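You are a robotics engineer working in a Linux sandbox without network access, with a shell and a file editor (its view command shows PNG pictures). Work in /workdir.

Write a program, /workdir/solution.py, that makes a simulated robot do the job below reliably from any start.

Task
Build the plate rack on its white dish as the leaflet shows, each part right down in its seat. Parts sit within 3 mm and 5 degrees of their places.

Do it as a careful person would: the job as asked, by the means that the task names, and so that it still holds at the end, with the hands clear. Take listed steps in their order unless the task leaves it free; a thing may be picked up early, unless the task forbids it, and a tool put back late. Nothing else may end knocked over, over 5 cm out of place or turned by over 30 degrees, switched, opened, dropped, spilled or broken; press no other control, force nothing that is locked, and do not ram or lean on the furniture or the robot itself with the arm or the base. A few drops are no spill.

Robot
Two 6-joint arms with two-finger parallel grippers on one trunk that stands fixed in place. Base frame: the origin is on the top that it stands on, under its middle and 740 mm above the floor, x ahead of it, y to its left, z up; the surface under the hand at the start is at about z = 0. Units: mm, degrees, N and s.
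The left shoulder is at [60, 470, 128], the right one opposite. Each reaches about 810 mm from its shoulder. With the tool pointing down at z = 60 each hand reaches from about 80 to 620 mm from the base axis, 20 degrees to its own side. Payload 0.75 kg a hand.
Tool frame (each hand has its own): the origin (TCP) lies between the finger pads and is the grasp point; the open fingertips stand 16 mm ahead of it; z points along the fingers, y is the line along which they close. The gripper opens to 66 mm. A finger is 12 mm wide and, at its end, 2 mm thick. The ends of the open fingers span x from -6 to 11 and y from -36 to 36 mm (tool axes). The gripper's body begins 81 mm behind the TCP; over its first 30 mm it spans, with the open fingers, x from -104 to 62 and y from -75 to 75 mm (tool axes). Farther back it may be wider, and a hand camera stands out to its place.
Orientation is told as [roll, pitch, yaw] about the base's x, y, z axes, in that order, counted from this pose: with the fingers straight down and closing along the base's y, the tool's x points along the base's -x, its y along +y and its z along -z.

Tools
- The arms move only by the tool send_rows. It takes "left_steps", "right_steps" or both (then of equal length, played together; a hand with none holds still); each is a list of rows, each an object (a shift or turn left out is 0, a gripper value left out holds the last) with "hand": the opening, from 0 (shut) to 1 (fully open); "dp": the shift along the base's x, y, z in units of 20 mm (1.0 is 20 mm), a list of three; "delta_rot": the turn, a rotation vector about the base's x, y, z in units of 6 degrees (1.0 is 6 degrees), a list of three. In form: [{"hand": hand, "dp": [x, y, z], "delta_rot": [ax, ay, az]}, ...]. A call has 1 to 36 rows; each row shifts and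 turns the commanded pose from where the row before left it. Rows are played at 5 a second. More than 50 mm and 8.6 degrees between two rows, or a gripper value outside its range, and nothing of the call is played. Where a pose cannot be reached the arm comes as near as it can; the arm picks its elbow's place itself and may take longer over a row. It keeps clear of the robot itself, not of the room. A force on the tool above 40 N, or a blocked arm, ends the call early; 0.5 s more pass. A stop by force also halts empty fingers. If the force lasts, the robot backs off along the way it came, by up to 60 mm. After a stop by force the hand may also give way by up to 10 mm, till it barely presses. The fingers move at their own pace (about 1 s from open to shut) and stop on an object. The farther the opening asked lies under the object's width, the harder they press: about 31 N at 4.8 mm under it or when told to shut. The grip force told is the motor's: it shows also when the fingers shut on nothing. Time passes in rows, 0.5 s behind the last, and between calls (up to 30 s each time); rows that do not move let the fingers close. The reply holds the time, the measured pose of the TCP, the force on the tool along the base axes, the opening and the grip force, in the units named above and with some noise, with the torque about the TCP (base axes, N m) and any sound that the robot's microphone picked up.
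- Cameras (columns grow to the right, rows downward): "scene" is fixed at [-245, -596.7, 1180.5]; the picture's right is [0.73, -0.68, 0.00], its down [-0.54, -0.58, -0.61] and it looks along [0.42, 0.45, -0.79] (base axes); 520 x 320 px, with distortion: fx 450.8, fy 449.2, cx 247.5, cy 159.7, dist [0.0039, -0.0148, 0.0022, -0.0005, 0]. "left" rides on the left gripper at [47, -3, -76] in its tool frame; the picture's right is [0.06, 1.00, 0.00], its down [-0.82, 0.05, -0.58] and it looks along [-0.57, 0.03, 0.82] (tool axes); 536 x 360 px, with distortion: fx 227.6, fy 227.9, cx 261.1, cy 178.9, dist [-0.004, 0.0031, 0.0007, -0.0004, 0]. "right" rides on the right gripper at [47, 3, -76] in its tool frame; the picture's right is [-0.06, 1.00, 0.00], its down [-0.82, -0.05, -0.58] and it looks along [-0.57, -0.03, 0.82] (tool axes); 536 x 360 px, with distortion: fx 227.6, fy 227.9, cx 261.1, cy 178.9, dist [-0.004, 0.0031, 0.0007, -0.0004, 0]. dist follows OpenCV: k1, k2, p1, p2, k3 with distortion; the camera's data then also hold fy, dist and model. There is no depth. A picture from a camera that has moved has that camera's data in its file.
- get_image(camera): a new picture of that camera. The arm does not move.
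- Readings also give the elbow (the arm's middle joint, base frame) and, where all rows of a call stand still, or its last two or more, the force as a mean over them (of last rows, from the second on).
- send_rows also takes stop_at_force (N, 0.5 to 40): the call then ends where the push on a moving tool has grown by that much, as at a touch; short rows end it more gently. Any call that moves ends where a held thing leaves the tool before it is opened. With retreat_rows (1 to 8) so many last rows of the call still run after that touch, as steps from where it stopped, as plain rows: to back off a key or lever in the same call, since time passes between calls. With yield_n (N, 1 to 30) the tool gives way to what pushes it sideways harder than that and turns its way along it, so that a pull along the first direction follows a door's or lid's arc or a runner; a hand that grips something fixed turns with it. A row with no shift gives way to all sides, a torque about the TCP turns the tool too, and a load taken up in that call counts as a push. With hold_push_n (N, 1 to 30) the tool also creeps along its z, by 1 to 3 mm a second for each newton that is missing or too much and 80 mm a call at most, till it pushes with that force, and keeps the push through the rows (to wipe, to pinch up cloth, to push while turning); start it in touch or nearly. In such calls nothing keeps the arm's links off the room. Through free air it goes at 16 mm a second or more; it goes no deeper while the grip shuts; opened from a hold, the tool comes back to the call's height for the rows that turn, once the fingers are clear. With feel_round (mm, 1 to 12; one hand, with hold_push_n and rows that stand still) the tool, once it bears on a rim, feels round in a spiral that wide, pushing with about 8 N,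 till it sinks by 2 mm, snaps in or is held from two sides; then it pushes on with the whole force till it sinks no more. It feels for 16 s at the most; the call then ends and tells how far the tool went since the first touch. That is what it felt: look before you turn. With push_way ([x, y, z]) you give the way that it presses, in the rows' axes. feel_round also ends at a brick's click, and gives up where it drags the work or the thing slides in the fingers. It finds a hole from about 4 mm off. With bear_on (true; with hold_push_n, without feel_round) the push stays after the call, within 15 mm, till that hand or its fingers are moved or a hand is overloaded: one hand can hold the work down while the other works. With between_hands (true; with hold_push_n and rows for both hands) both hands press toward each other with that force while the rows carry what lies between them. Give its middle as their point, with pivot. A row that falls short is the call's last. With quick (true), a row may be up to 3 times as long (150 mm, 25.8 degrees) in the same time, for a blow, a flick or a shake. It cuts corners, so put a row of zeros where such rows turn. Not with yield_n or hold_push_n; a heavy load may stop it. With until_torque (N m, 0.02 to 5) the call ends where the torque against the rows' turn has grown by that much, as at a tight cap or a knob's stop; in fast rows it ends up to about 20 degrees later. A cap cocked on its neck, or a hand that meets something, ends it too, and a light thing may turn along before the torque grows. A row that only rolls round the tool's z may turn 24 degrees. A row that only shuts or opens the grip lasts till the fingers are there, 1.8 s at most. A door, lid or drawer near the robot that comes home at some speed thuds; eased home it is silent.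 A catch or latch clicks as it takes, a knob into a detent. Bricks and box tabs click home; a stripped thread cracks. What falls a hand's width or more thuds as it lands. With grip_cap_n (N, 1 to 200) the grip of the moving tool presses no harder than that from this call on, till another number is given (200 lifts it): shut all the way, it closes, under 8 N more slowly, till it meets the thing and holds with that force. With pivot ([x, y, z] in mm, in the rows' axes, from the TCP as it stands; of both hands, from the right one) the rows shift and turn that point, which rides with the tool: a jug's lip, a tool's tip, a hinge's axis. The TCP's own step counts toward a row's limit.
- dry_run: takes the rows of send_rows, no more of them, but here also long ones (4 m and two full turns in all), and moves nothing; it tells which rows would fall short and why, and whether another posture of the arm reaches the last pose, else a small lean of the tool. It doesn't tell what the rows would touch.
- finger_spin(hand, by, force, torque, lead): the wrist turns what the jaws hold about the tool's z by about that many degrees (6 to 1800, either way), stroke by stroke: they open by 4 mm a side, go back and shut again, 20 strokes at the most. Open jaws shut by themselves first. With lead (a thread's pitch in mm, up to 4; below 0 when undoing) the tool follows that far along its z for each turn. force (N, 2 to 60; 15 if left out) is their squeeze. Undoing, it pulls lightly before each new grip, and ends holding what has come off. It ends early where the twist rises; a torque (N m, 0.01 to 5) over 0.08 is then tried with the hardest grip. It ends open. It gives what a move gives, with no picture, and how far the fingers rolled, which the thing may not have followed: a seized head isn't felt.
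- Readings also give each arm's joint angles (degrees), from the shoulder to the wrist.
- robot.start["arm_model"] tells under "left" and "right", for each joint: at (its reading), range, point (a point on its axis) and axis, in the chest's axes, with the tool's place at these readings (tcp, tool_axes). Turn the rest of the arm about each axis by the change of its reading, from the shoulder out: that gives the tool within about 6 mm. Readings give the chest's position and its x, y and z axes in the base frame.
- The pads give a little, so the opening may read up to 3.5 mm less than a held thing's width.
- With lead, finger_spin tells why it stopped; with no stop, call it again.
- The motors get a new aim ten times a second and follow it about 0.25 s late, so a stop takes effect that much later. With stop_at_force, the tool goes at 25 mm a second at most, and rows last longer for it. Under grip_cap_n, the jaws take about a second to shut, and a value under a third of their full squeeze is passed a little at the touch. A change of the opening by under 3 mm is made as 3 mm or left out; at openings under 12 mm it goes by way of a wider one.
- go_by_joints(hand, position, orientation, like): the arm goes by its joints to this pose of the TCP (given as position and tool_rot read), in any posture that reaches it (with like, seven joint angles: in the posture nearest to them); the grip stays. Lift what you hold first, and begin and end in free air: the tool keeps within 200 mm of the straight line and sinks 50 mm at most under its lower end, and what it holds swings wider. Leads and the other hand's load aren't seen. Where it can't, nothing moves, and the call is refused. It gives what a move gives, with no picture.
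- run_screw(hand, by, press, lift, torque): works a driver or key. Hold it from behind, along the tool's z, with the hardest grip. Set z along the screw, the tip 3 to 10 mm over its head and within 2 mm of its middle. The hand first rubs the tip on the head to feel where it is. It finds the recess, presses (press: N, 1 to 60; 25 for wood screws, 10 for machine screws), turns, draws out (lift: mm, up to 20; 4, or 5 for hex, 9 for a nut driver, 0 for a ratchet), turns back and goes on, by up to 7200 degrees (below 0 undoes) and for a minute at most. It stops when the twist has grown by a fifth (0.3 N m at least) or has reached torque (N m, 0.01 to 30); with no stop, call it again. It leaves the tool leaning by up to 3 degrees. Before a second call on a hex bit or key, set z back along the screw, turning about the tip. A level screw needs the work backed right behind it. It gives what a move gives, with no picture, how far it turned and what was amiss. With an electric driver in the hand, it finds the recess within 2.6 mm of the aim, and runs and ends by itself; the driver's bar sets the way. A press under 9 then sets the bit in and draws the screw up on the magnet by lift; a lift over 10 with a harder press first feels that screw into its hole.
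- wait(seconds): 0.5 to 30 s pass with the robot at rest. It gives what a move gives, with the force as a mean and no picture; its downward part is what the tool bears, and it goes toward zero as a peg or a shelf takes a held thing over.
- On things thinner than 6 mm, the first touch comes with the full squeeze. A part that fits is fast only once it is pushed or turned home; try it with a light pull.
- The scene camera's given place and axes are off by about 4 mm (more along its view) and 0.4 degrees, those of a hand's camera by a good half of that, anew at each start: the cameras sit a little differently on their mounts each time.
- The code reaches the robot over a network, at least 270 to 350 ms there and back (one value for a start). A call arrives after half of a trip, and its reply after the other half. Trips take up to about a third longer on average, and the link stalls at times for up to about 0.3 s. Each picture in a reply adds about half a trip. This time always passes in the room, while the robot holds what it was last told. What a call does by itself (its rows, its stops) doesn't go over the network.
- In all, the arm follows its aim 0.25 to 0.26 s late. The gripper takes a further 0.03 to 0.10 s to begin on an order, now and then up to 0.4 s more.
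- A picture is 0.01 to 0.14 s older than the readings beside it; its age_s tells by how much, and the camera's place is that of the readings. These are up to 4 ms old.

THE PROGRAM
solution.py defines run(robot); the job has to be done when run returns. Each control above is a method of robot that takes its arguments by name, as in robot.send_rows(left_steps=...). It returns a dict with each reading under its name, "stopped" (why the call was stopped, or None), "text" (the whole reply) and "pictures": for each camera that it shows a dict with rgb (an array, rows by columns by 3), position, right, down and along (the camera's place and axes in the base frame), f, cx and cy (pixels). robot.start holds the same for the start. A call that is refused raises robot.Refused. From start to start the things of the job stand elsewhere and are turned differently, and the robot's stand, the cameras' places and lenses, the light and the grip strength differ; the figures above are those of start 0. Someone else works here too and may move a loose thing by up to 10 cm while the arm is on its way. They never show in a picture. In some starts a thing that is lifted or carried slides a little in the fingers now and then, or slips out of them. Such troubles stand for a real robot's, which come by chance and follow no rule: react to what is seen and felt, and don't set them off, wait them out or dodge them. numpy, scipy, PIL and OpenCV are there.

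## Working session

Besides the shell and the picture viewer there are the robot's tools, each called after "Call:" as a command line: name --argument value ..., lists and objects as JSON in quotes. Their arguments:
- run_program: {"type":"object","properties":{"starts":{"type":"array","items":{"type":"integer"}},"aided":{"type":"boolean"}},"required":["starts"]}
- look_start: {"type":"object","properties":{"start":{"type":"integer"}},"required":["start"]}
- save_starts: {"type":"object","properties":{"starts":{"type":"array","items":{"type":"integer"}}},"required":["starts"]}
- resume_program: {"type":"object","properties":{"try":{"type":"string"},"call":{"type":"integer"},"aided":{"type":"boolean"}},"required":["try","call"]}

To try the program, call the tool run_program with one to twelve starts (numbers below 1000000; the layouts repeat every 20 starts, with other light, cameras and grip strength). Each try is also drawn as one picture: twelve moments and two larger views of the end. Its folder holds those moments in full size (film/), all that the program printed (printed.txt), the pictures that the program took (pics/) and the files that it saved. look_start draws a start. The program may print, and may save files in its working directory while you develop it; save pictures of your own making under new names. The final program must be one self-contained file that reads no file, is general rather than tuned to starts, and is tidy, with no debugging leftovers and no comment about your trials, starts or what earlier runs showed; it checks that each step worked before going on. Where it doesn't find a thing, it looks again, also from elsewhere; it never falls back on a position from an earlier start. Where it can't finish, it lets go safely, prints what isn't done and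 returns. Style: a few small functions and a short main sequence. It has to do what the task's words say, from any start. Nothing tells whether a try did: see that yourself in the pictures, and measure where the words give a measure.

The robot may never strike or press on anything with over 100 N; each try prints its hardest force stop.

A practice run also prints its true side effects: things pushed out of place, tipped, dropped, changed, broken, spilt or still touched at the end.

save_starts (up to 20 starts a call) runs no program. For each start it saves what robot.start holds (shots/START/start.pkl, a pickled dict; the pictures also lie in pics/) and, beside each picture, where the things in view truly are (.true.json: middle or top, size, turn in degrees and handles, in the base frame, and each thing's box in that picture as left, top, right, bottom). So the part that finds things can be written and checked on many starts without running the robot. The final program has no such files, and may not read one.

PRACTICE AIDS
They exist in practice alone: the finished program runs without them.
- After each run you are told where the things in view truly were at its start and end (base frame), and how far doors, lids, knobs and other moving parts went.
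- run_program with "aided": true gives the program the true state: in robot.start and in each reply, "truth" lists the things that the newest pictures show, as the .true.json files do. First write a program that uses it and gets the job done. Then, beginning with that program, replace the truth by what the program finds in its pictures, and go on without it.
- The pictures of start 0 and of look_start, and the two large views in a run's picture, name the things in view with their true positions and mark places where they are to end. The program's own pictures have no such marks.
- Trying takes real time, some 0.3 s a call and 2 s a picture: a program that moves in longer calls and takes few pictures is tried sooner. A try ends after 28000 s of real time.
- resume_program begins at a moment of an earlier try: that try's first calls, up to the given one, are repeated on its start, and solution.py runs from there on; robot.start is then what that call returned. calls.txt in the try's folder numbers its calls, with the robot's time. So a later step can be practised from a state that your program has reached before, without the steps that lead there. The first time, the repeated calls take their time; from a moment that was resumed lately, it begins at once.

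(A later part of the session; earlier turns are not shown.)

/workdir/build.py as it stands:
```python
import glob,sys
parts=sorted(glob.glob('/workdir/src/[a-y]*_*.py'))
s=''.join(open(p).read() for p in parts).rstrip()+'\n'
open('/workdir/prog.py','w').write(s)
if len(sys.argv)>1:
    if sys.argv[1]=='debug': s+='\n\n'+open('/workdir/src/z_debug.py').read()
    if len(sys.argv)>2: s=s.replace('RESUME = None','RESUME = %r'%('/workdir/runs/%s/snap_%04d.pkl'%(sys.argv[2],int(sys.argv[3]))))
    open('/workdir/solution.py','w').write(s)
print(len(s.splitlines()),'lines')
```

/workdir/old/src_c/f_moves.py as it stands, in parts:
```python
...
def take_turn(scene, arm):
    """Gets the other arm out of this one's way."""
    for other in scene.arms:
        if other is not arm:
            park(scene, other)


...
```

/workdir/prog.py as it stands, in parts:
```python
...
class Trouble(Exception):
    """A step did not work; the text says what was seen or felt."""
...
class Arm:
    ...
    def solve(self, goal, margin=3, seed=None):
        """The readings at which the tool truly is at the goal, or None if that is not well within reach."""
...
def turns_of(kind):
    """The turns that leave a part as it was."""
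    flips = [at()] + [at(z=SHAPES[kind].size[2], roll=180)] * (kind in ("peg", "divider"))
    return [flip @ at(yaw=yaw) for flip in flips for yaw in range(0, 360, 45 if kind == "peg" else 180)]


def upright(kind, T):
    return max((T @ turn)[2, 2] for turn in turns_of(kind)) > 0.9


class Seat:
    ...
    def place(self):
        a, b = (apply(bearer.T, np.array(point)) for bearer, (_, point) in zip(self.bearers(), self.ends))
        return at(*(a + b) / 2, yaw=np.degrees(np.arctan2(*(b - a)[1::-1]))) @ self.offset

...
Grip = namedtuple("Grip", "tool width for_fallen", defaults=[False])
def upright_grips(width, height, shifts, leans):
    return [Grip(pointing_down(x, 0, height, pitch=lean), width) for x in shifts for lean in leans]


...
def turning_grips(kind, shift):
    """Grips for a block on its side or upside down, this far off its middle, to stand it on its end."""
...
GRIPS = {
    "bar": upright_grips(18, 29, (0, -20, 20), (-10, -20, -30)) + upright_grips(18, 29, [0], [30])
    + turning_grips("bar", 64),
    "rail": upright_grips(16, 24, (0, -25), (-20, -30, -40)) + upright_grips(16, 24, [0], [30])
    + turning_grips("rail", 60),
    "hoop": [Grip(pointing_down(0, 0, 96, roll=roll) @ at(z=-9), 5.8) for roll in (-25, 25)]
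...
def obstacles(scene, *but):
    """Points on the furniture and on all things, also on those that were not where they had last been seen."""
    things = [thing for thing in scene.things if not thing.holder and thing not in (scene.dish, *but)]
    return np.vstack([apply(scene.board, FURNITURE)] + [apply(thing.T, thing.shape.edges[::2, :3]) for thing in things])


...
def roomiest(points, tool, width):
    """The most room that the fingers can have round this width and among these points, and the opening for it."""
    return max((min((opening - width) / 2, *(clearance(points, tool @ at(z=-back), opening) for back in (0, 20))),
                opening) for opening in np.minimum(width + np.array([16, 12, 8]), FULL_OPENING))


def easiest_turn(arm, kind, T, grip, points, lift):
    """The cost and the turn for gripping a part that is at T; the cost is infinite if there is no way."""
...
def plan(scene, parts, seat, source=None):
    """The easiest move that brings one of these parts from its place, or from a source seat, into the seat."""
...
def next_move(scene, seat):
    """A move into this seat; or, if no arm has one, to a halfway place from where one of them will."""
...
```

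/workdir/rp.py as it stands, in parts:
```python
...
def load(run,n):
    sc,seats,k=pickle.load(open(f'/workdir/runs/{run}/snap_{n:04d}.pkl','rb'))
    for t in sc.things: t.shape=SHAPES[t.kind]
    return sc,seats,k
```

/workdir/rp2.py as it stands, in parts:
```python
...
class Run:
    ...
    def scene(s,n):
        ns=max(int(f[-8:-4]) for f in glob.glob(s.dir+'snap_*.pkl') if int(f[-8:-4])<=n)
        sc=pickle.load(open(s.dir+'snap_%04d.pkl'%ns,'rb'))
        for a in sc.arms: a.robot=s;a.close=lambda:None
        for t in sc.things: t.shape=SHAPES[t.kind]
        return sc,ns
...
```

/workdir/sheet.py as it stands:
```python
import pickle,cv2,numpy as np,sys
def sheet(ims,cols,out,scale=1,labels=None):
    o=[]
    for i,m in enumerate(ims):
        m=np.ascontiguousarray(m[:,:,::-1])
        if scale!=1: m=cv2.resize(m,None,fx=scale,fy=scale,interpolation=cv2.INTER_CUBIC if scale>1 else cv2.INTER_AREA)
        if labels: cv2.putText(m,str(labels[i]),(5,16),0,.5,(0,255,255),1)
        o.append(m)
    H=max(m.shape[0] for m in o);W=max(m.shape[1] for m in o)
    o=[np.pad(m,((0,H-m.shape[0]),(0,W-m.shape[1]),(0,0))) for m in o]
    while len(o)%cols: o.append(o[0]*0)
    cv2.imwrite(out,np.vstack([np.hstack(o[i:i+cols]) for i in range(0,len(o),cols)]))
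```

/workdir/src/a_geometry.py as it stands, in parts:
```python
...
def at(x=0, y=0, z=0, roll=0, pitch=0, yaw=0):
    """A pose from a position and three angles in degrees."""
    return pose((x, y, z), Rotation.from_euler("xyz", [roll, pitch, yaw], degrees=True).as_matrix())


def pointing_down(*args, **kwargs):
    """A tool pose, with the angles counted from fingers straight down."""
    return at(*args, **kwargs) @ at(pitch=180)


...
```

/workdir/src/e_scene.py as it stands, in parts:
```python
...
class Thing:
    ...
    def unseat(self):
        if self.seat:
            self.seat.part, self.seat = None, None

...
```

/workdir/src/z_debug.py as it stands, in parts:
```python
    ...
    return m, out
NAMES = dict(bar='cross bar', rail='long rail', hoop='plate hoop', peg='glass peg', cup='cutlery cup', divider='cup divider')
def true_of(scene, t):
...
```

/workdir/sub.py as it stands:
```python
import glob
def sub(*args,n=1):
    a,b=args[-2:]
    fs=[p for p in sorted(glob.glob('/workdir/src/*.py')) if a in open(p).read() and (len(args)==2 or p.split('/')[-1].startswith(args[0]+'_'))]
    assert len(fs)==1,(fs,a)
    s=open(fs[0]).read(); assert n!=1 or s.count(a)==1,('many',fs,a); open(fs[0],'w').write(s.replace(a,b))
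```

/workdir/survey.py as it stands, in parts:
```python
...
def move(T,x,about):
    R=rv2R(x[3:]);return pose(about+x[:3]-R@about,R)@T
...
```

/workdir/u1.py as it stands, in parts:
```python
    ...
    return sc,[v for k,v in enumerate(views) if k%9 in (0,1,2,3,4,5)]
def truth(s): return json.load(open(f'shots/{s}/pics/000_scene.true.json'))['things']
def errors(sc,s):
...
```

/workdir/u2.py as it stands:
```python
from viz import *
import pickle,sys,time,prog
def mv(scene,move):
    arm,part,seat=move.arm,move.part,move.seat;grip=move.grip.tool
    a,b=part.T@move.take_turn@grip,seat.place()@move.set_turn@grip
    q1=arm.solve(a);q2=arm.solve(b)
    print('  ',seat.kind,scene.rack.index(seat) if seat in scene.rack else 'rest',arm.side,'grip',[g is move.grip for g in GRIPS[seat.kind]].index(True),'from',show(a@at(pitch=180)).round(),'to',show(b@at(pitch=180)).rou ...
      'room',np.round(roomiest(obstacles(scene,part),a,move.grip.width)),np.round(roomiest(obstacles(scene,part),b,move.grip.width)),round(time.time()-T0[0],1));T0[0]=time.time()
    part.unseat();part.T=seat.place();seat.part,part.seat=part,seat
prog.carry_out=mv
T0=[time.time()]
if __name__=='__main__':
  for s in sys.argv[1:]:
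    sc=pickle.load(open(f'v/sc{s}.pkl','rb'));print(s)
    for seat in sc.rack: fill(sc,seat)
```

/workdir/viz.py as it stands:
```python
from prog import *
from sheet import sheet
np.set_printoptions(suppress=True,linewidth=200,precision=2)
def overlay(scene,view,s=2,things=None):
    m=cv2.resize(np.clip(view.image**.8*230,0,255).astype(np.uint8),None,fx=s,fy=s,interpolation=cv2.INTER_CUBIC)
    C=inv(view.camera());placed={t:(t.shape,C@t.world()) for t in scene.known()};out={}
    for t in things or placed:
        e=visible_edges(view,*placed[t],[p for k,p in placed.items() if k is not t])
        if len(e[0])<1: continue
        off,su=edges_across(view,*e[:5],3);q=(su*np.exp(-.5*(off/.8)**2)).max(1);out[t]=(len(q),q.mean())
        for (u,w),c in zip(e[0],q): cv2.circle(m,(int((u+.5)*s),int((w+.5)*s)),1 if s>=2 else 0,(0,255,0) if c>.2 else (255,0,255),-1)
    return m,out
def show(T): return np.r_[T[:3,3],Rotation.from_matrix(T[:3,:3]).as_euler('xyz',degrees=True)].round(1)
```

```bash
cd /workdir; export OMP_NUM_THREADS=1; python - <<'E'
from sub import sub
sub('''    "bar": upright_grips(18, 29, (0, -20, 20), (-10, -20, -30)) + upright_grips(18, 29, [0], [30])
    + turning_grips("bar", 64),
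    "rail": upright_grips(16, 24, (0, -25), (-20, -30, -40)) + upright_grips(16, 24, [0], [30])
    + turning_grips("rail", 60),''','''    "bar": upright_grips(18, 29, (0, -20, 20), (-10, -20, -30)) + upright_grips(18, 39, (0, -20, 20), [-20])
    + upright_grips(18, 29, [0], [30]) + turning_grips("bar", 64),
    "rail": upright_grips(16, 24, (0, -25), (-20, -30, -40)) + upright_grips(16, 34, (0, -25), [-30])
    + upright_grips(16, 24, [0], [30]) + turning_grips("rail", 60),''')
E
python build.py; ls shots; cat > u8.py <<'E'
from u2 import *
import json
def layout(s):
    sc=pickle.load(open('v/sc0.pkl','rb'));tr=json.load(open(f'shots/{s}/pics/000_scene.true.json'))['things']
    sc.dish.T=sc.board=at(305.5,0,16)
    g=lambda n:[x for x in tr if x['name']==n]
    K=lambda k:[t for t in sc.things if t.kind==k]
    for k,n,dy in (('bar','cross bar',0),('rail','long rail',0),('cup','cutlery cup',-90)):
        assert len(g(n))==len(K(k)),(s,k)
        for t,x in zip(K(k),g(n)): t.T=at(*x['centre'],yaw=x['yaw']+dy)@at(z=-t.shape.size[2]/2)
    for k,n in (('hoop','plate hoop'),('peg','glass peg'),('divider','cup divider')):
        c=np.array([x['centre'] for x in g(n)]);st=K(k+' stand')[0];assert len(c)==len(K(k)),(s,k)
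        yaw=g(n)[0]['yaw']+(90 if k=='hoop' else 0)
        if k=='peg': d=c[c[:,1].argmax()]-c[c[:,1].argmin()];yaw=np.degrees(np.arctan2(d[1],d[0]))
        st.T=at(*c.mean(0)[:2],16,yaw=yaw)
        for p in K(k): p.T=p.seat.place()
    return sc
out=[]
def mv2(scene,move):
    part,seat=move.part,move.seat;a=part.T@move.take_turn@move.grip.tool
    out.append('%s%s%s%d/%.0f'%(seat.kind[0],scene.rack.index(seat) if seat in scene.rack else 'R',move.arm.side[0],[g is move.grip for g in GRIPS[seat.kind]].index(True),roomiest(obstacles(scene,part),a,move.grip.width)[0]))
    part.unseat();part.T=seat.place();seat.part,part.seat=part,seat
prog.carry_out=mv2
if __name__=='__main__':
  for s in sys.argv[1:]:
    out.clear()
    try:
        sc=layout(s)
        for seat in sc.rack:
            while not seat.part: mv2(sc,next_move(sc,seat))
    except (Trouble,AssertionError) as e: out.append(repr(e))
    print(s,' '.join(out),flush=True)
E
(python -W ignore u8.py 0 1 2 3 4 5 6 7 8 9 > v/a.txt 2>&1 &  python -W ignore u8.py 10 11 12 13 14 15 16 17 18 19 > v/b.txt 2>&1; wait); cat v/a.txt v/b.txt
```

```text
1550 lines
0
1
10
11
12
13
14
15
16
17
18
19
2
3
4
5
6
7
8
9
0 b0l1/8 b1l0/7 r2l0/5 r3l3/8 h4l0/8 h5l0/8 h6l0/8 h7l0/8 h8l0/8 h9l0/8 p13r0/8 p10l0/8 p13r0/8 p11l0/8 p12r0/8 p13r0/8 c14r0/5 d15r0/8
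1 b0l1/8 b1l3/8 r2l0/5 r3l3/8 h4l0/8 h5l0/8 h6l0/8 h7l0/8 h8l0/8 h9l0/8 p13r0/8 p10l0/8 p13r0/8 p11l0/8 p12r0/8 p13r0/8 c14r0/5 d15r0/8
2 b0l1/8 b1l0/8 r2l0/5 r3l3/8 h4l0/8 h5l0/8 h6l0/8 h7l0/8 h8l0/8 h9l0/8 p13r0/8 p10l0/8 p13r0/8 p11l0/8 p12r0/8 p13r0/8 Trouble('no arm can bring a cup to its seat')
3 b0l1/8 b1l0/8 r2l0/5 r3l3/8 h4l0/8 h5l0/8 h6l0/8 h7l0/8 h8l0/8 h9l0/8 p13r0/8 p10l0/8 p13r0/8 p11l0/8 p12r0/8 p13r0/8 c14r0/5 d15r0/8
4 b0l1/8 b1l3/7 r2l0/5 r3l3/8 h4l0/8 h5l0/8 h6l0/8 h7l0/8 h8l0/8 h9l0/8 p13r0/8 p10l0/8 p13r0/8 p11l0/8 p12r0/8 p13r0/8 c14r0/5 d15r0/8
5 b0l1/8 b1l0/8 r2l0/5 r3l3/8 h4l0/8 h5l0/8 h6l0/8 h7l0/8 h8l0/8 h9l0/8 p13r0/8 p10l0/8 p13r0/8 p11l0/8 p12r0/8 p13r0/8 c14r0/5 d15r0/8
6 b0l1/8 b1l0/8 r2l0/5 r3l3/8 h4l0/8 h5l0/8 h6l0/8 h7l0/8 h8l0/8 h9l0/8 p13r0/8 p10l0/8 p13r0/8 p11l0/8 p12r0/8 p13r0/8 c14r0/5 d15r0/8
7 b0l9/3 b1l0/8 r2l0/5 r3l3/8 h4l0/8 h5l0/8 h6l0/8 h7l0/8 h8l0/8 h9l0/8 p13r0/8 p10l0/8 p13r0/8 p11l0/8 p12r0/8 p13r0/8 c14r0/5 d15r0/8
8 b0l1/8 b1l0/8 r2l0/5 r3l3/8 h4l0/8 h5l0/8 h6l0/8 h7l0/8 h8l0/8 h9l0/8 p13r0/8 p10l0/8 p13r0/8 p11l0/8 p12r0/8 p13r0/8 c14r0/5 d15r0/8
9 b0l1/8 b1l0/8 r2l0/5 r3l3/8 h4l0/8 h5l0/8 h6l0/8 h7l0/8 h8l0/8 h9l0/8 p13r0/8 p10l0/8 p13r0/8 p11l0/8 p12r0/8 p13r0/8 c14r0/5 d15r0/8
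10 b0l1/8 b1l3/8 r2l0/5 r3l3/8 h4l0/8 h5l0/8 h6l0/8 h7l0/8 h8l0/8 h9l0/8 p13r0/8 p10l0/8 p13r0/8 p11l0/8 p12r0/8 p13r0/8 c14r0/5 d15r0/8
11 b0l1/8 b1l0/8 r2l0/5 r3l3/8 h4l0/8 h5l0/8 h6l0/8 h7l0/8 h8l0/8 h9l0/8 p13r0/8 p10l0/8 p13r0/8 p11l0/8 p12r0/8 p13r0/8 Trouble('no arm can bring a cup to its seat')
12 b0l1/8 b1l0/8 r2r0/7 r3r0/8 h4l0/8 h5l0/8 h6l0/8 h7l0/8 h8l0/8 h9l0/8 p13r0/8 p10l0/8 p13r0/8 p11l0/8 p12r0/8 p13r0/8 c14r0/5 d15r0/8
13 b0l1/8 b1l3/5 r2l0/5 r3l3/8 h4l0/8 h5l0/8 h6l0/8 h7l0/8 h8l0/8 h9l0/8 p13r0/8 p10l0/8 p13r0/8 p11l0/8 p12r0/8 p13r0/8 c14r0/5 d15r0/8
14 b0l1/8 b1l0/5 r2l0/5 r3l3/8 h4l0/8 h5l0/8 h6l0/8 h7l0/8 h8l0/8 h9l0/8 p13r0/8 p10l0/8 p13r0/8 p11l0/8 p12r0/8 p13r0/8 c14r0/5 d15r0/8
15 b0l1/8 b1l0/8 r2l0/5 r3l3/8 h4l0/8 h5l0/8 h6l0/8 h7l0/8 h8l0/8 h9l0/8 p13r0/8 p10l0/8 p13r0/8 p11l0/8 p12r0/8 p13r0/8 c14r0/5 d15r0/8
16 b0l1/8 b1l0/8 r2l0/5 r3l3/8 h4l0/8 h5l0/8 h6l0/8 h7l0/8 h8l0/8 h9l0/8 p13r0/8 p10l0/8 p13r0/8 p11l0/8 p12r0/8 p13r0/8 c14r0/5 d15r0/8
17 b0l1/8 b1l3/7 r2l0/5 r3l3/8 h4l0/8 h5l0/8 h6l0/8 h7l0/8 h8l0/8 h9l0/8 p13r0/8 p10l0/8 p13r0/8 p11l0/8 p12r0/8 p13r0/8 c14r0/5 d15r0/8
18 b0l1/8 b1l0/8 r2l0/5 r3l3/8 h4l0/8 h5l0/8 h6l0/8 h7l0/8 h8l0/8 h9l0/8 p13r0/8 p10l0/8 p13r0/8 p11l0/8 p12r0/8 p13r0/8 c14r0/5 d15r0/8
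19 b0l1/8 b1l0/8 r2r1/3 r3l0/8 h4l0/8 h5l0/8 h6l0/8 h7l0/8 h8l0/8 h9l0/8 p13r0/8 p10l0/8 p13r0/8 p11l0/8 p12r0/8 p13r0/8 c14r0/5 d15r0/8
```

```bash
cd /workdir; export OMP_NUM_THREADS=1; cat > w3.py <<'E'
from u8 import *
for s in range(20):
    sc=layout(s);print(s,[(t.kind,show(t.T)[[0,1,5]].round().tolist()) for t in sc.things if t.kind in('cup','peg stand','divider stand')])
for s in (2,11):
  sc=layout(s)
  for seat in sc.rack[:14]:
    while not seat.part: mv2(sc,next_move(sc,seat))
  seat=sc.rack[14];p=[t for t in sc.things if t.kind=='cup'][0];arm=sc.arms[1]
  for g,grip in enumerate(GRIPS['cup'][:5]):
    print(g,easiest_turn(arm,'cup',seat.place(),grip,obstacles(sc,p),85)[0],easiest_turn(arm,'cup',p.T,grip,obstacles(sc,p),48)[0],[(np.round(roomiest(obstacles(sc,p),p.T@u@grip.tool,56),1),np.degrees(arm.solve(p.T@u@grip.tool,-100)).round()) for u in turns_of('cup')])
E
python -W ignore w3.py | cut -c1-230; python -c "
import pickle,numpy as np
from viz import *
print(np.degrees(pickle.load(open('v/sc0.pkl','rb')).arms[1].limits).round())"
```

```text
0 [('peg stand', [451.0, -311.0, 90.0]), ('divider stand', [299.0, -366.0, -90.0]), ('cup', [200.0, -340.0, -50.0])]
1 [('peg stand', [451.0, -311.0, 90.0]), ('divider stand', [299.0, -366.0, -90.0]), ('cup', [254.0, -263.0, 139.0])]
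2 [('peg stand', [451.0, -311.0, 90.0]), ('divider stand', [299.0, -366.0, -90.0]), ('cup', [357.0, -390.0, -92.0])]
3 [('peg stand', [451.0, -311.0, 90.0]), ('divider stand', [299.0, -366.0, -90.0]), ('cup', [259.0, -250.0, 22.0])]
4 [('peg stand', [451.0, -311.0, 90.0]), ('divider stand', [299.0, -366.0, -90.0]), ('cup', [211.0, -357.0, 169.0])]
5 [('peg stand', [451.0, -311.0, 90.0]), ('divider stand', [299.0, -366.0, -90.0]), ('cup', [199.0, -277.0, 129.0])]
6 [('peg stand', [451.0, -311.0, 90.0]), ('divider stand', [299.0, -366.0, -90.0]), ('cup', [205.0, -267.0, 156.0])]
7 [('peg stand', [451.0, -311.0, 90.0]), ('divider stand', [299.0, -366.0, -90.0]), ('cup', [372.0, -320.0, -87.0])]
8 [('peg stand', [451.0, -311.0, 90.0]), ('divider stand', [299.0, -366.0, -90.0]), ('cup', [211.0, -342.0, -130.0])]
9 [('peg stand', [451.0, -311.0, 90.0]), ('divider stand', [299.0, -366.0, -90.0]), ('cup', [211.0, -290.0, 12.0])]
10 [('peg stand', [451.0, -311.0, 90.0]), ('divider stand', [299.0, -366.0, -90.0]), ('cup', [196.0, -255.0, 149.0])]
11 [('peg stand', [451.0, -311.0, 90.0]), ('divider stand', [299.0, -366.0, -90.0]), ('cup', [290.0, -278.0, 165.0])]
12 [('peg stand', [451.0, -311.0, 90.0]), ('divider stand', [299.0, -366.0, -90.0]), ('cup', [197.0, -287.0, 2.0])]
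13 [('peg stand', [451.0, -311.0, 90.0]), ('divider stand', [299.0, -366.0, -90.0]), ('cup', [230.0, -279.0, -99.0])]
14 [('peg stand', [451.0, -311.0, 90.0]), ('divider stand', [299.0, -366.0, -90.0]), ('cup', [201.0, -333.0, -144.0])]
15 [('peg stand', [451.0, -311.0, 90.0]), ('divider stand', [299.0, -366.0, -90.0]), ('cup', [258.0, -222.0, -180.0])]
16 [('peg stand', [451.0, -311.0, 90.0]), ('divider stand', [299.0, -366.0, -90.0]), ('cup', [203.0, -292.0, 64.0])]
17 [('peg stand', [451.0, -311.0, 90.0]), ('divider stand', [299.0, -366.0, -90.0]), ('cup', [249.0, -267.0, 146.0])]
18 [('peg stand', [451.0, -311.0, 90.0]), ('divider stand', [299.0, -366.0, -90.0]), ('cup', [376.0, -415.0, -70.0])]
19 [('peg stand', [451.0, -311.0, 90.0]), ('divider stand', [299.0, -366.0, -90.0]), ('cup', [211.0, -349.0, 174.0])]
0 2.6171870092391214 inf [(array([ 0., 66.]), array([ 15.,  -2., 122.,   1.,  61., 110.])), (array([ 0., 66.]), array([ 15.,  -2., 122.,   1.,  61., -70.]))]
1 inf inf [(array([ 0., 66.]), array([ 24.,   2., 119., -14.,  68., 125.])), (array([ 0.1, 64. ]), array([  6.,  -4., 125.,  18.,  58., -88.]))]
2 inf inf [(array([ 0.1, 64. ]), array([  6.,  -4., 125.,  18.,  58.,  91.])), (array([ 0., 66.]), array([ 24.,   2., 119., -14.,  68., -54.]))]
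3 inf 4.503221003371197 [(array([ 0., 66.]), array([ 33.,  10., 114., -28.,  80., 139.])), (array([ 4., 64.]), array([  -6.,   -1.,  128.,   41.,   63., -113.]))]
4 inf 4.091790881121165 [(array([ 4., 64.]), array([ -6.,  -1., 128.,  41.,  63.,  66.])), (array([ 0., 66.]), array([ 33.,  10., 114., -28.,  80., -41.]))]
0 2.6171870092391214 inf [(array([ 0.8, 64. ]), array([  39.,   -4.,  124.,    1.,   61., -122.])), (array([ 0.8, 64. ]), array([ 39.,  -4., 124.,   1.,  61.,  57.]))]
1 inf 3.0330546829490816 [(array([ 0.6, 64. ]), array([  32.,    3.,  117.,   13.,   71., -134.])), (array([ 5., 66.]), array([ 48.,  -8., 130., -16.,  53.,  76.]))]
2 inf 3.2783688692033786 [(array([ 5., 66.]), array([  48.,   -8.,  129.,  -16.,   53., -104.])), (array([ 0.6, 64. ]), array([ 32.,   3., 117.,  13.,  71.,  45.]))]
3 inf 3.805761771798593 [(array([ 0.5, 64. ]), array([  25.,   13.,  110.,   23.,   87., -144.])), (array([ 5., 66.]), array([ 61.,  -8., 136., -44.,  52., 108.]))]
4 inf 3.489521564191049 [(array([ 5., 66.]), array([ 61.,  -8., 136., -44.,  52., -72.])), (array([ 0.5, 64. ]), array([ 25.,  13., 110.,  23.,  87.,  36.]))]
[[-175.  175.]
 [-104.   70.]
 [   2.  178.]
 [-175.  175.]
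 [-105.  126.]
 [-175.  175.]]
```

```bash
cd /workdir; export OMP_NUM_THREADS=1; python - <<'E'
from sub import sub
sub('''    "cup": upright_grips(56, 64, [0], (0, -15, 15, -35, 35)) + turning_grips("cup", 30)
''','''    "cup": upright_grips(56, 64, [0], (0, -15, 15, -35, 35))
    + [Grip(pointing_down(x, y, 76), 2.75) for x in (-22, 22) for y in (-26.6, 26.6)] + turning_grips("cup", 30)
''')
E
python build.py; cat > w3.py <<'E'
from u8 import *
for s in (2,11,18):
  sc=layout(s)
  for seat in sc.rack[:14]:
    while not seat.part: mv2(sc,next_move(sc,seat))
  seat=sc.rack[14];p=[t for t in sc.things if t.kind=='cup'][0];arm=sc.arms[1]
  for g,grip in enumerate(GRIPS['cup'][:9]):
    print(g,np.round([easiest_turn(arm,'cup',seat.place(),grip,obstacles(sc,p),85)[0],easiest_turn(arm,'cup',p.T,grip,obstacles(sc,p),48)[0]],1),[(np.round(roomiest(obstacles(sc,p),seat.place()@u@grip.tool,grip.width),1),np.degrees(arm.solve(seat.place()@u@grip.tool,-100)).round()) for u in turns_of('cup')])
E
python -W ignore w3.py | cut -c1-230
```

```text
1551 lines
0 [2.6 inf] [(array([ 5., 66.]), array([53., 16., 96.,  1., 69., 56.])), (array([ 5., 66.]), array([  53.,   16.,   96.,    1.,   69., -123.]))]
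1 [inf inf] [(array([ 0., 66.]), array([ 59.,  11., 104., -14.,  58.,  70.])), (array([ 0., 66.]), array([  48.,   22.,   88.,   13.,   81., -132.]))]
2 [inf inf] [(array([ 0., 66.]), array([48., 22., 88., 13., 81., 48.])), (array([ 0., 66.]), array([  59.,   11.,  104.,  -14.,   59., -110.]))]
3 [inf 4.5] [(array([ 0., 66.]), array([ 68.,   9., 113., -41.,  52.,  97.])), (array([ 0., 66.]), array([  43.,   32.,   77.,   24.,   99., -136.]))]
4 [inf 4.1] [(array([ 0., 66.]), array([43., 32., 77., 24., 99., 43.])), (array([ 0., 66.]), array([ 68.,  10., 113., -41.,  52., -83.]))]
5 [0.5 0.7] [(array([ 8. , 18.8]), array([ 53.,   9., 104.,   1.,  68.,  57.])), (array([ 8. , 18.8]), array([  53.,   21.,   85.,    1.,   74., -124.]))]
6 [0.6 1. ] [(array([ 8. , 18.8]), array([58., 17., 92.,  2., 72., 61.])), (array([ 8. , 18.8]), array([  49.,   14.,   97.,    1.,   70., -128.]))]
7 [0.5 0.6] [(array([ 8. , 18.8]), array([49., 14., 97.,  1., 70., 52.])), (array([ 8. , 18.8]), array([  58.,   17.,   92.,    1.,   72., -119.]))]
8 [0.5 0.9] [(array([ 8. , 18.8]), array([53., 21., 85.,  1., 74., 56.])), (array([ 8. , 18.8]), array([  54.,    9.,  104.,    1.,   68., -123.]))]
0 [2.6 inf] [(array([ 5., 66.]), array([53., 16., 96.,  1., 69., 56.])), (array([ 5., 66.]), array([  53.,   16.,   96.,    1.,   69., -123.]))]
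1 [inf  3.] [(array([ 0., 66.]), array([ 59.,  11., 104., -14.,  58.,  70.])), (array([ 0., 66.]), array([  48.,   22.,   88.,   13.,   81., -132.]))]
2 [inf 3.3] [(array([ 0., 66.]), array([48., 22., 88., 13., 81., 48.])), (array([ 0., 66.]), array([  59.,   11.,  104.,  -14.,   59., -110.]))]
3 [inf 3.8] [(array([ 0., 66.]), array([ 68.,   9., 113., -41.,  52.,  97.])), (array([ 0., 66.]), array([  43.,   32.,   77.,   24.,   99., -136.]))]
4 [inf 3.5] [(array([ 0., 66.]), array([43., 32., 77., 24., 99., 43.])), (array([ 0., 66.]), array([ 68.,  10., 113., -41.,  52., -83.]))]
5 [0.5 0.5] [(array([ 8. , 18.8]), array([ 53.,   9., 104.,   1.,  68.,  57.])), (array([ 8. , 18.8]), array([  53.,   21.,   85.,    1.,   74., -124.]))]
6 [0.6 0.6] [(array([ 8. , 18.8]), array([58., 17., 92.,  2., 72., 61.])), (array([ 8. , 18.8]), array([  49.,   14.,   97.,    1.,   70., -128.]))]
7 [0.5 1. ] [(array([ 8. , 18.8]), array([49., 14., 97.,  1., 70., 52.])), (array([ 8. , 18.8]), array([  58.,   17.,   92.,    1.,   72., -119.]))]
8 [0.5 0.5] [(array([ 8. , 18.8]), array([53., 21., 85.,  1., 74., 56.])), (array([ 8. , 18.8]), array([  54.,    9.,  104.,    1.,   68., -123.]))]
0 [2.6 2.8] [(array([ 5., 66.]), array([53., 16., 96.,  1., 69., 56.])), (array([ 5., 66.]), array([  53.,   16.,   96.,    1.,   69., -123.]))]
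1 [inf 3.3] [(array([ 0., 66.]), array([ 59.,  11., 104., -14.,  58.,  70.])), (array([ 0., 66.]), array([  48.,   22.,   88.,   13.,   81., -132.]))]
2 [inf  3.] [(array([ 0., 66.]), array([48., 22., 88., 13., 81., 48.])), (array([ 0., 66.]), array([  59.,   11.,  104.,  -14.,   59., -110.]))]
3 [inf 3.8] [(array([ 0., 66.]), array([ 68.,   9., 113., -41.,  52.,  97.])), (array([ 0., 66.]), array([  43.,   32.,   77.,   24.,   99., -136.]))]
4 [inf 3.1] [(array([ 0., 66.]), array([43., 32., 77., 24., 99., 43.])), (array([ 0., 66.]), array([ 68.,  10., 113., -41.,  52., -83.]))]
5 [0.5 0.8] [(array([ 8. , 18.8]), array([ 53.,   9., 104.,   1.,  68.,  57.])), (array([ 8. , 18.8]), array([  53.,   21.,   85.,    1.,   74., -124.]))]
6 [0.6 0.8] [(array([ 8. , 18.8]), array([58., 17., 92.,  2., 72., 61.])), (array([ 8. , 18.8]), array([  49.,   14.,   97.,    1.,   70., -128.]))]
7 [0.5 0.7] [(array([ 8. , 18.8]), array([49., 14., 97.,  1., 70., 52.])), (array([ 8. , 18.8]), array([  58.,   17.,   92.,    1.,   72., -119.]))]
8 [0.5 0.7] [(array([ 8. , 18.8]), array([53., 21., 85.,  1., 74., 56.])), (array([ 8. , 18.8]), array([  54.,    9.,  104.,    1.,   68., -123.]))]
```

```bash
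cd /workdir; export OMP_NUM_THREADS=1; python - <<'E'
from sub import sub
sub('''    "cup": upright_grips(56, 64, [0], (0, -15, 15, -35, 35))
    + [Grip(pointing_down(x, y, 76), 2.75) for x in (-22, 22) for y in (-26.6, 26.6)] + turning_grips("cup", 30)
''','''    "cup": [Grip(pointing_down(x, y, 76), 2.75) for x in (-22, 22) for y in (-26.6, 26.6)]
    + upright_grips(56, 64, [0], (0, -35, 35)) + turning_grips("cup", 30)
''')
sub('''    move = plan(scene, parts, seat)
    if move:
        return move
''','''    move, righting = plan(scene, parts, seat), None
    if move:
        return move
''')
sub('''            return move
    raise Trouble(f"no arm can bring a {seat.kind} to its seat")
''','''            return move
        if move and halfway.place()[2, 2] > move.part.T[2, 2] + 0.5:
            righting = move
    if not righting:
        raise Trouble(f"no arm can bring a {seat.kind} to its seat")
    return righting
''')
sub('''"""A move into this seat; or, if no arm has one, to a halfway place from where one of them will."""''','''"""A move into this seat; or else to a halfway place from where there is one; or else a quarter turn upright."""''')
E
python build.py; (python -W ignore u8.py 0 1 2 3 4 5 6 7 8 9 > v/a.txt 2>&1 &  python -W ignore u8.py 10 11 12 13 14 15 16 17 18 19 > v/b.txt 2>&1; wait); cat v/a.txt v/b.txt | awk '{print $1,$2,$3,$4,$5,$(NF-1),$NF}'; python rp2.py 017_start3 152 | tail -3 | cut -c1-150; python build.py debug; cp -r src old/src_e; cp prog.py old/prog_018.py
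```

```text
1555 lines
0 b0l1/8 b1l0/7 r2l0/5 r3l3/8 c14r0/8 d15r0/8
1 b0l1/8 b1l3/8 r2l0/5 r3l3/8 c14r0/8 d15r0/8
2 b0l1/8 b1l0/8 r2l0/5 r3l3/8 c14r0/8 d15r0/8
3 b0l1/8 b1l0/8 r2l0/5 r3l3/8 c14r0/8 d15r0/8
4 b0l1/8 b1l3/7 r2l0/5 r3l3/8 c14r0/8 d15r0/8
5 b0l1/8 b1l0/8 r2l0/5 r3l3/8 c14r0/8 d15r0/8
6 b0l1/8 b1l0/8 r2l0/5 r3l3/8 c14r0/8 d15r0/8
7 b0l9/3 b1l0/8 r2l0/5 r3l3/8 c14r0/8 d15r0/8
8 b0l1/8 b1l0/8 r2l0/5 r3l3/8 c14r0/8 d15r0/8
9 b0l1/8 b1l0/8 r2l0/5 r3l3/8 c14r0/8 d15r0/8
10 b0l1/8 b1l3/8 r2l0/5 r3l3/8 c14r0/8 d15r0/8
11 b0l1/8 b1l0/8 r2l0/5 r3l3/8 c14r0/8 d15r0/8
12 b0l1/8 b1l0/8 r2r0/7 r3r0/8 c14r0/8 d15r0/8
13 b0l1/8 b1l3/5 r2l0/5 r3l3/8 c14r0/8 d15r0/8
14 b0l1/8 b1l0/5 r2l0/5 r3l3/8 c14r0/8 d15r0/8
15 b0l1/8 b1l0/8 r2l0/5 r3l3/8 c14r0/8 d15r0/8
16 b0l1/8 b1l0/8 r2l0/5 r3l3/8 c14r0/8 d15r0/8
17 b0l1/8 b1l3/7 r2l0/5 r3l3/8 c14r0/8 d15r0/8
18 b0l1/8 b1l0/8 r2l0/5 r3l3/8 c14r0/8 d15r0/8
19 b0l1/8 b1l0/8 r2r1/3 r3l0/8 c14r0/8 d15r0/8
175 insert hoop [   0.6   41.8   96.3 -154.1   -0.2 -180. ] err [ 0.4 -0.4 -1.9] dis158 peg91 cup180 div45 rai109 bar28 rai140 bar29 hoo42 peg15 peg32
177 insert hoop [   0.4   41.9   96.1 -154.1   -0.1 -180. ] err [ 0.7 -0.6 -2. ] dis173 peg88 cup178 div28 rai108 bar20 rai105 bar27 hoo26 peg?31 peg2
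181 let_go hoop [299.5 -37.7  53.1  -0.1   0.5  -0.5] err [ 0.9 -0.7 -0.4] dis213 peg29 cup175 div58 rai133 rai118 bar46 hoo62 peg36 
1669 lines
```

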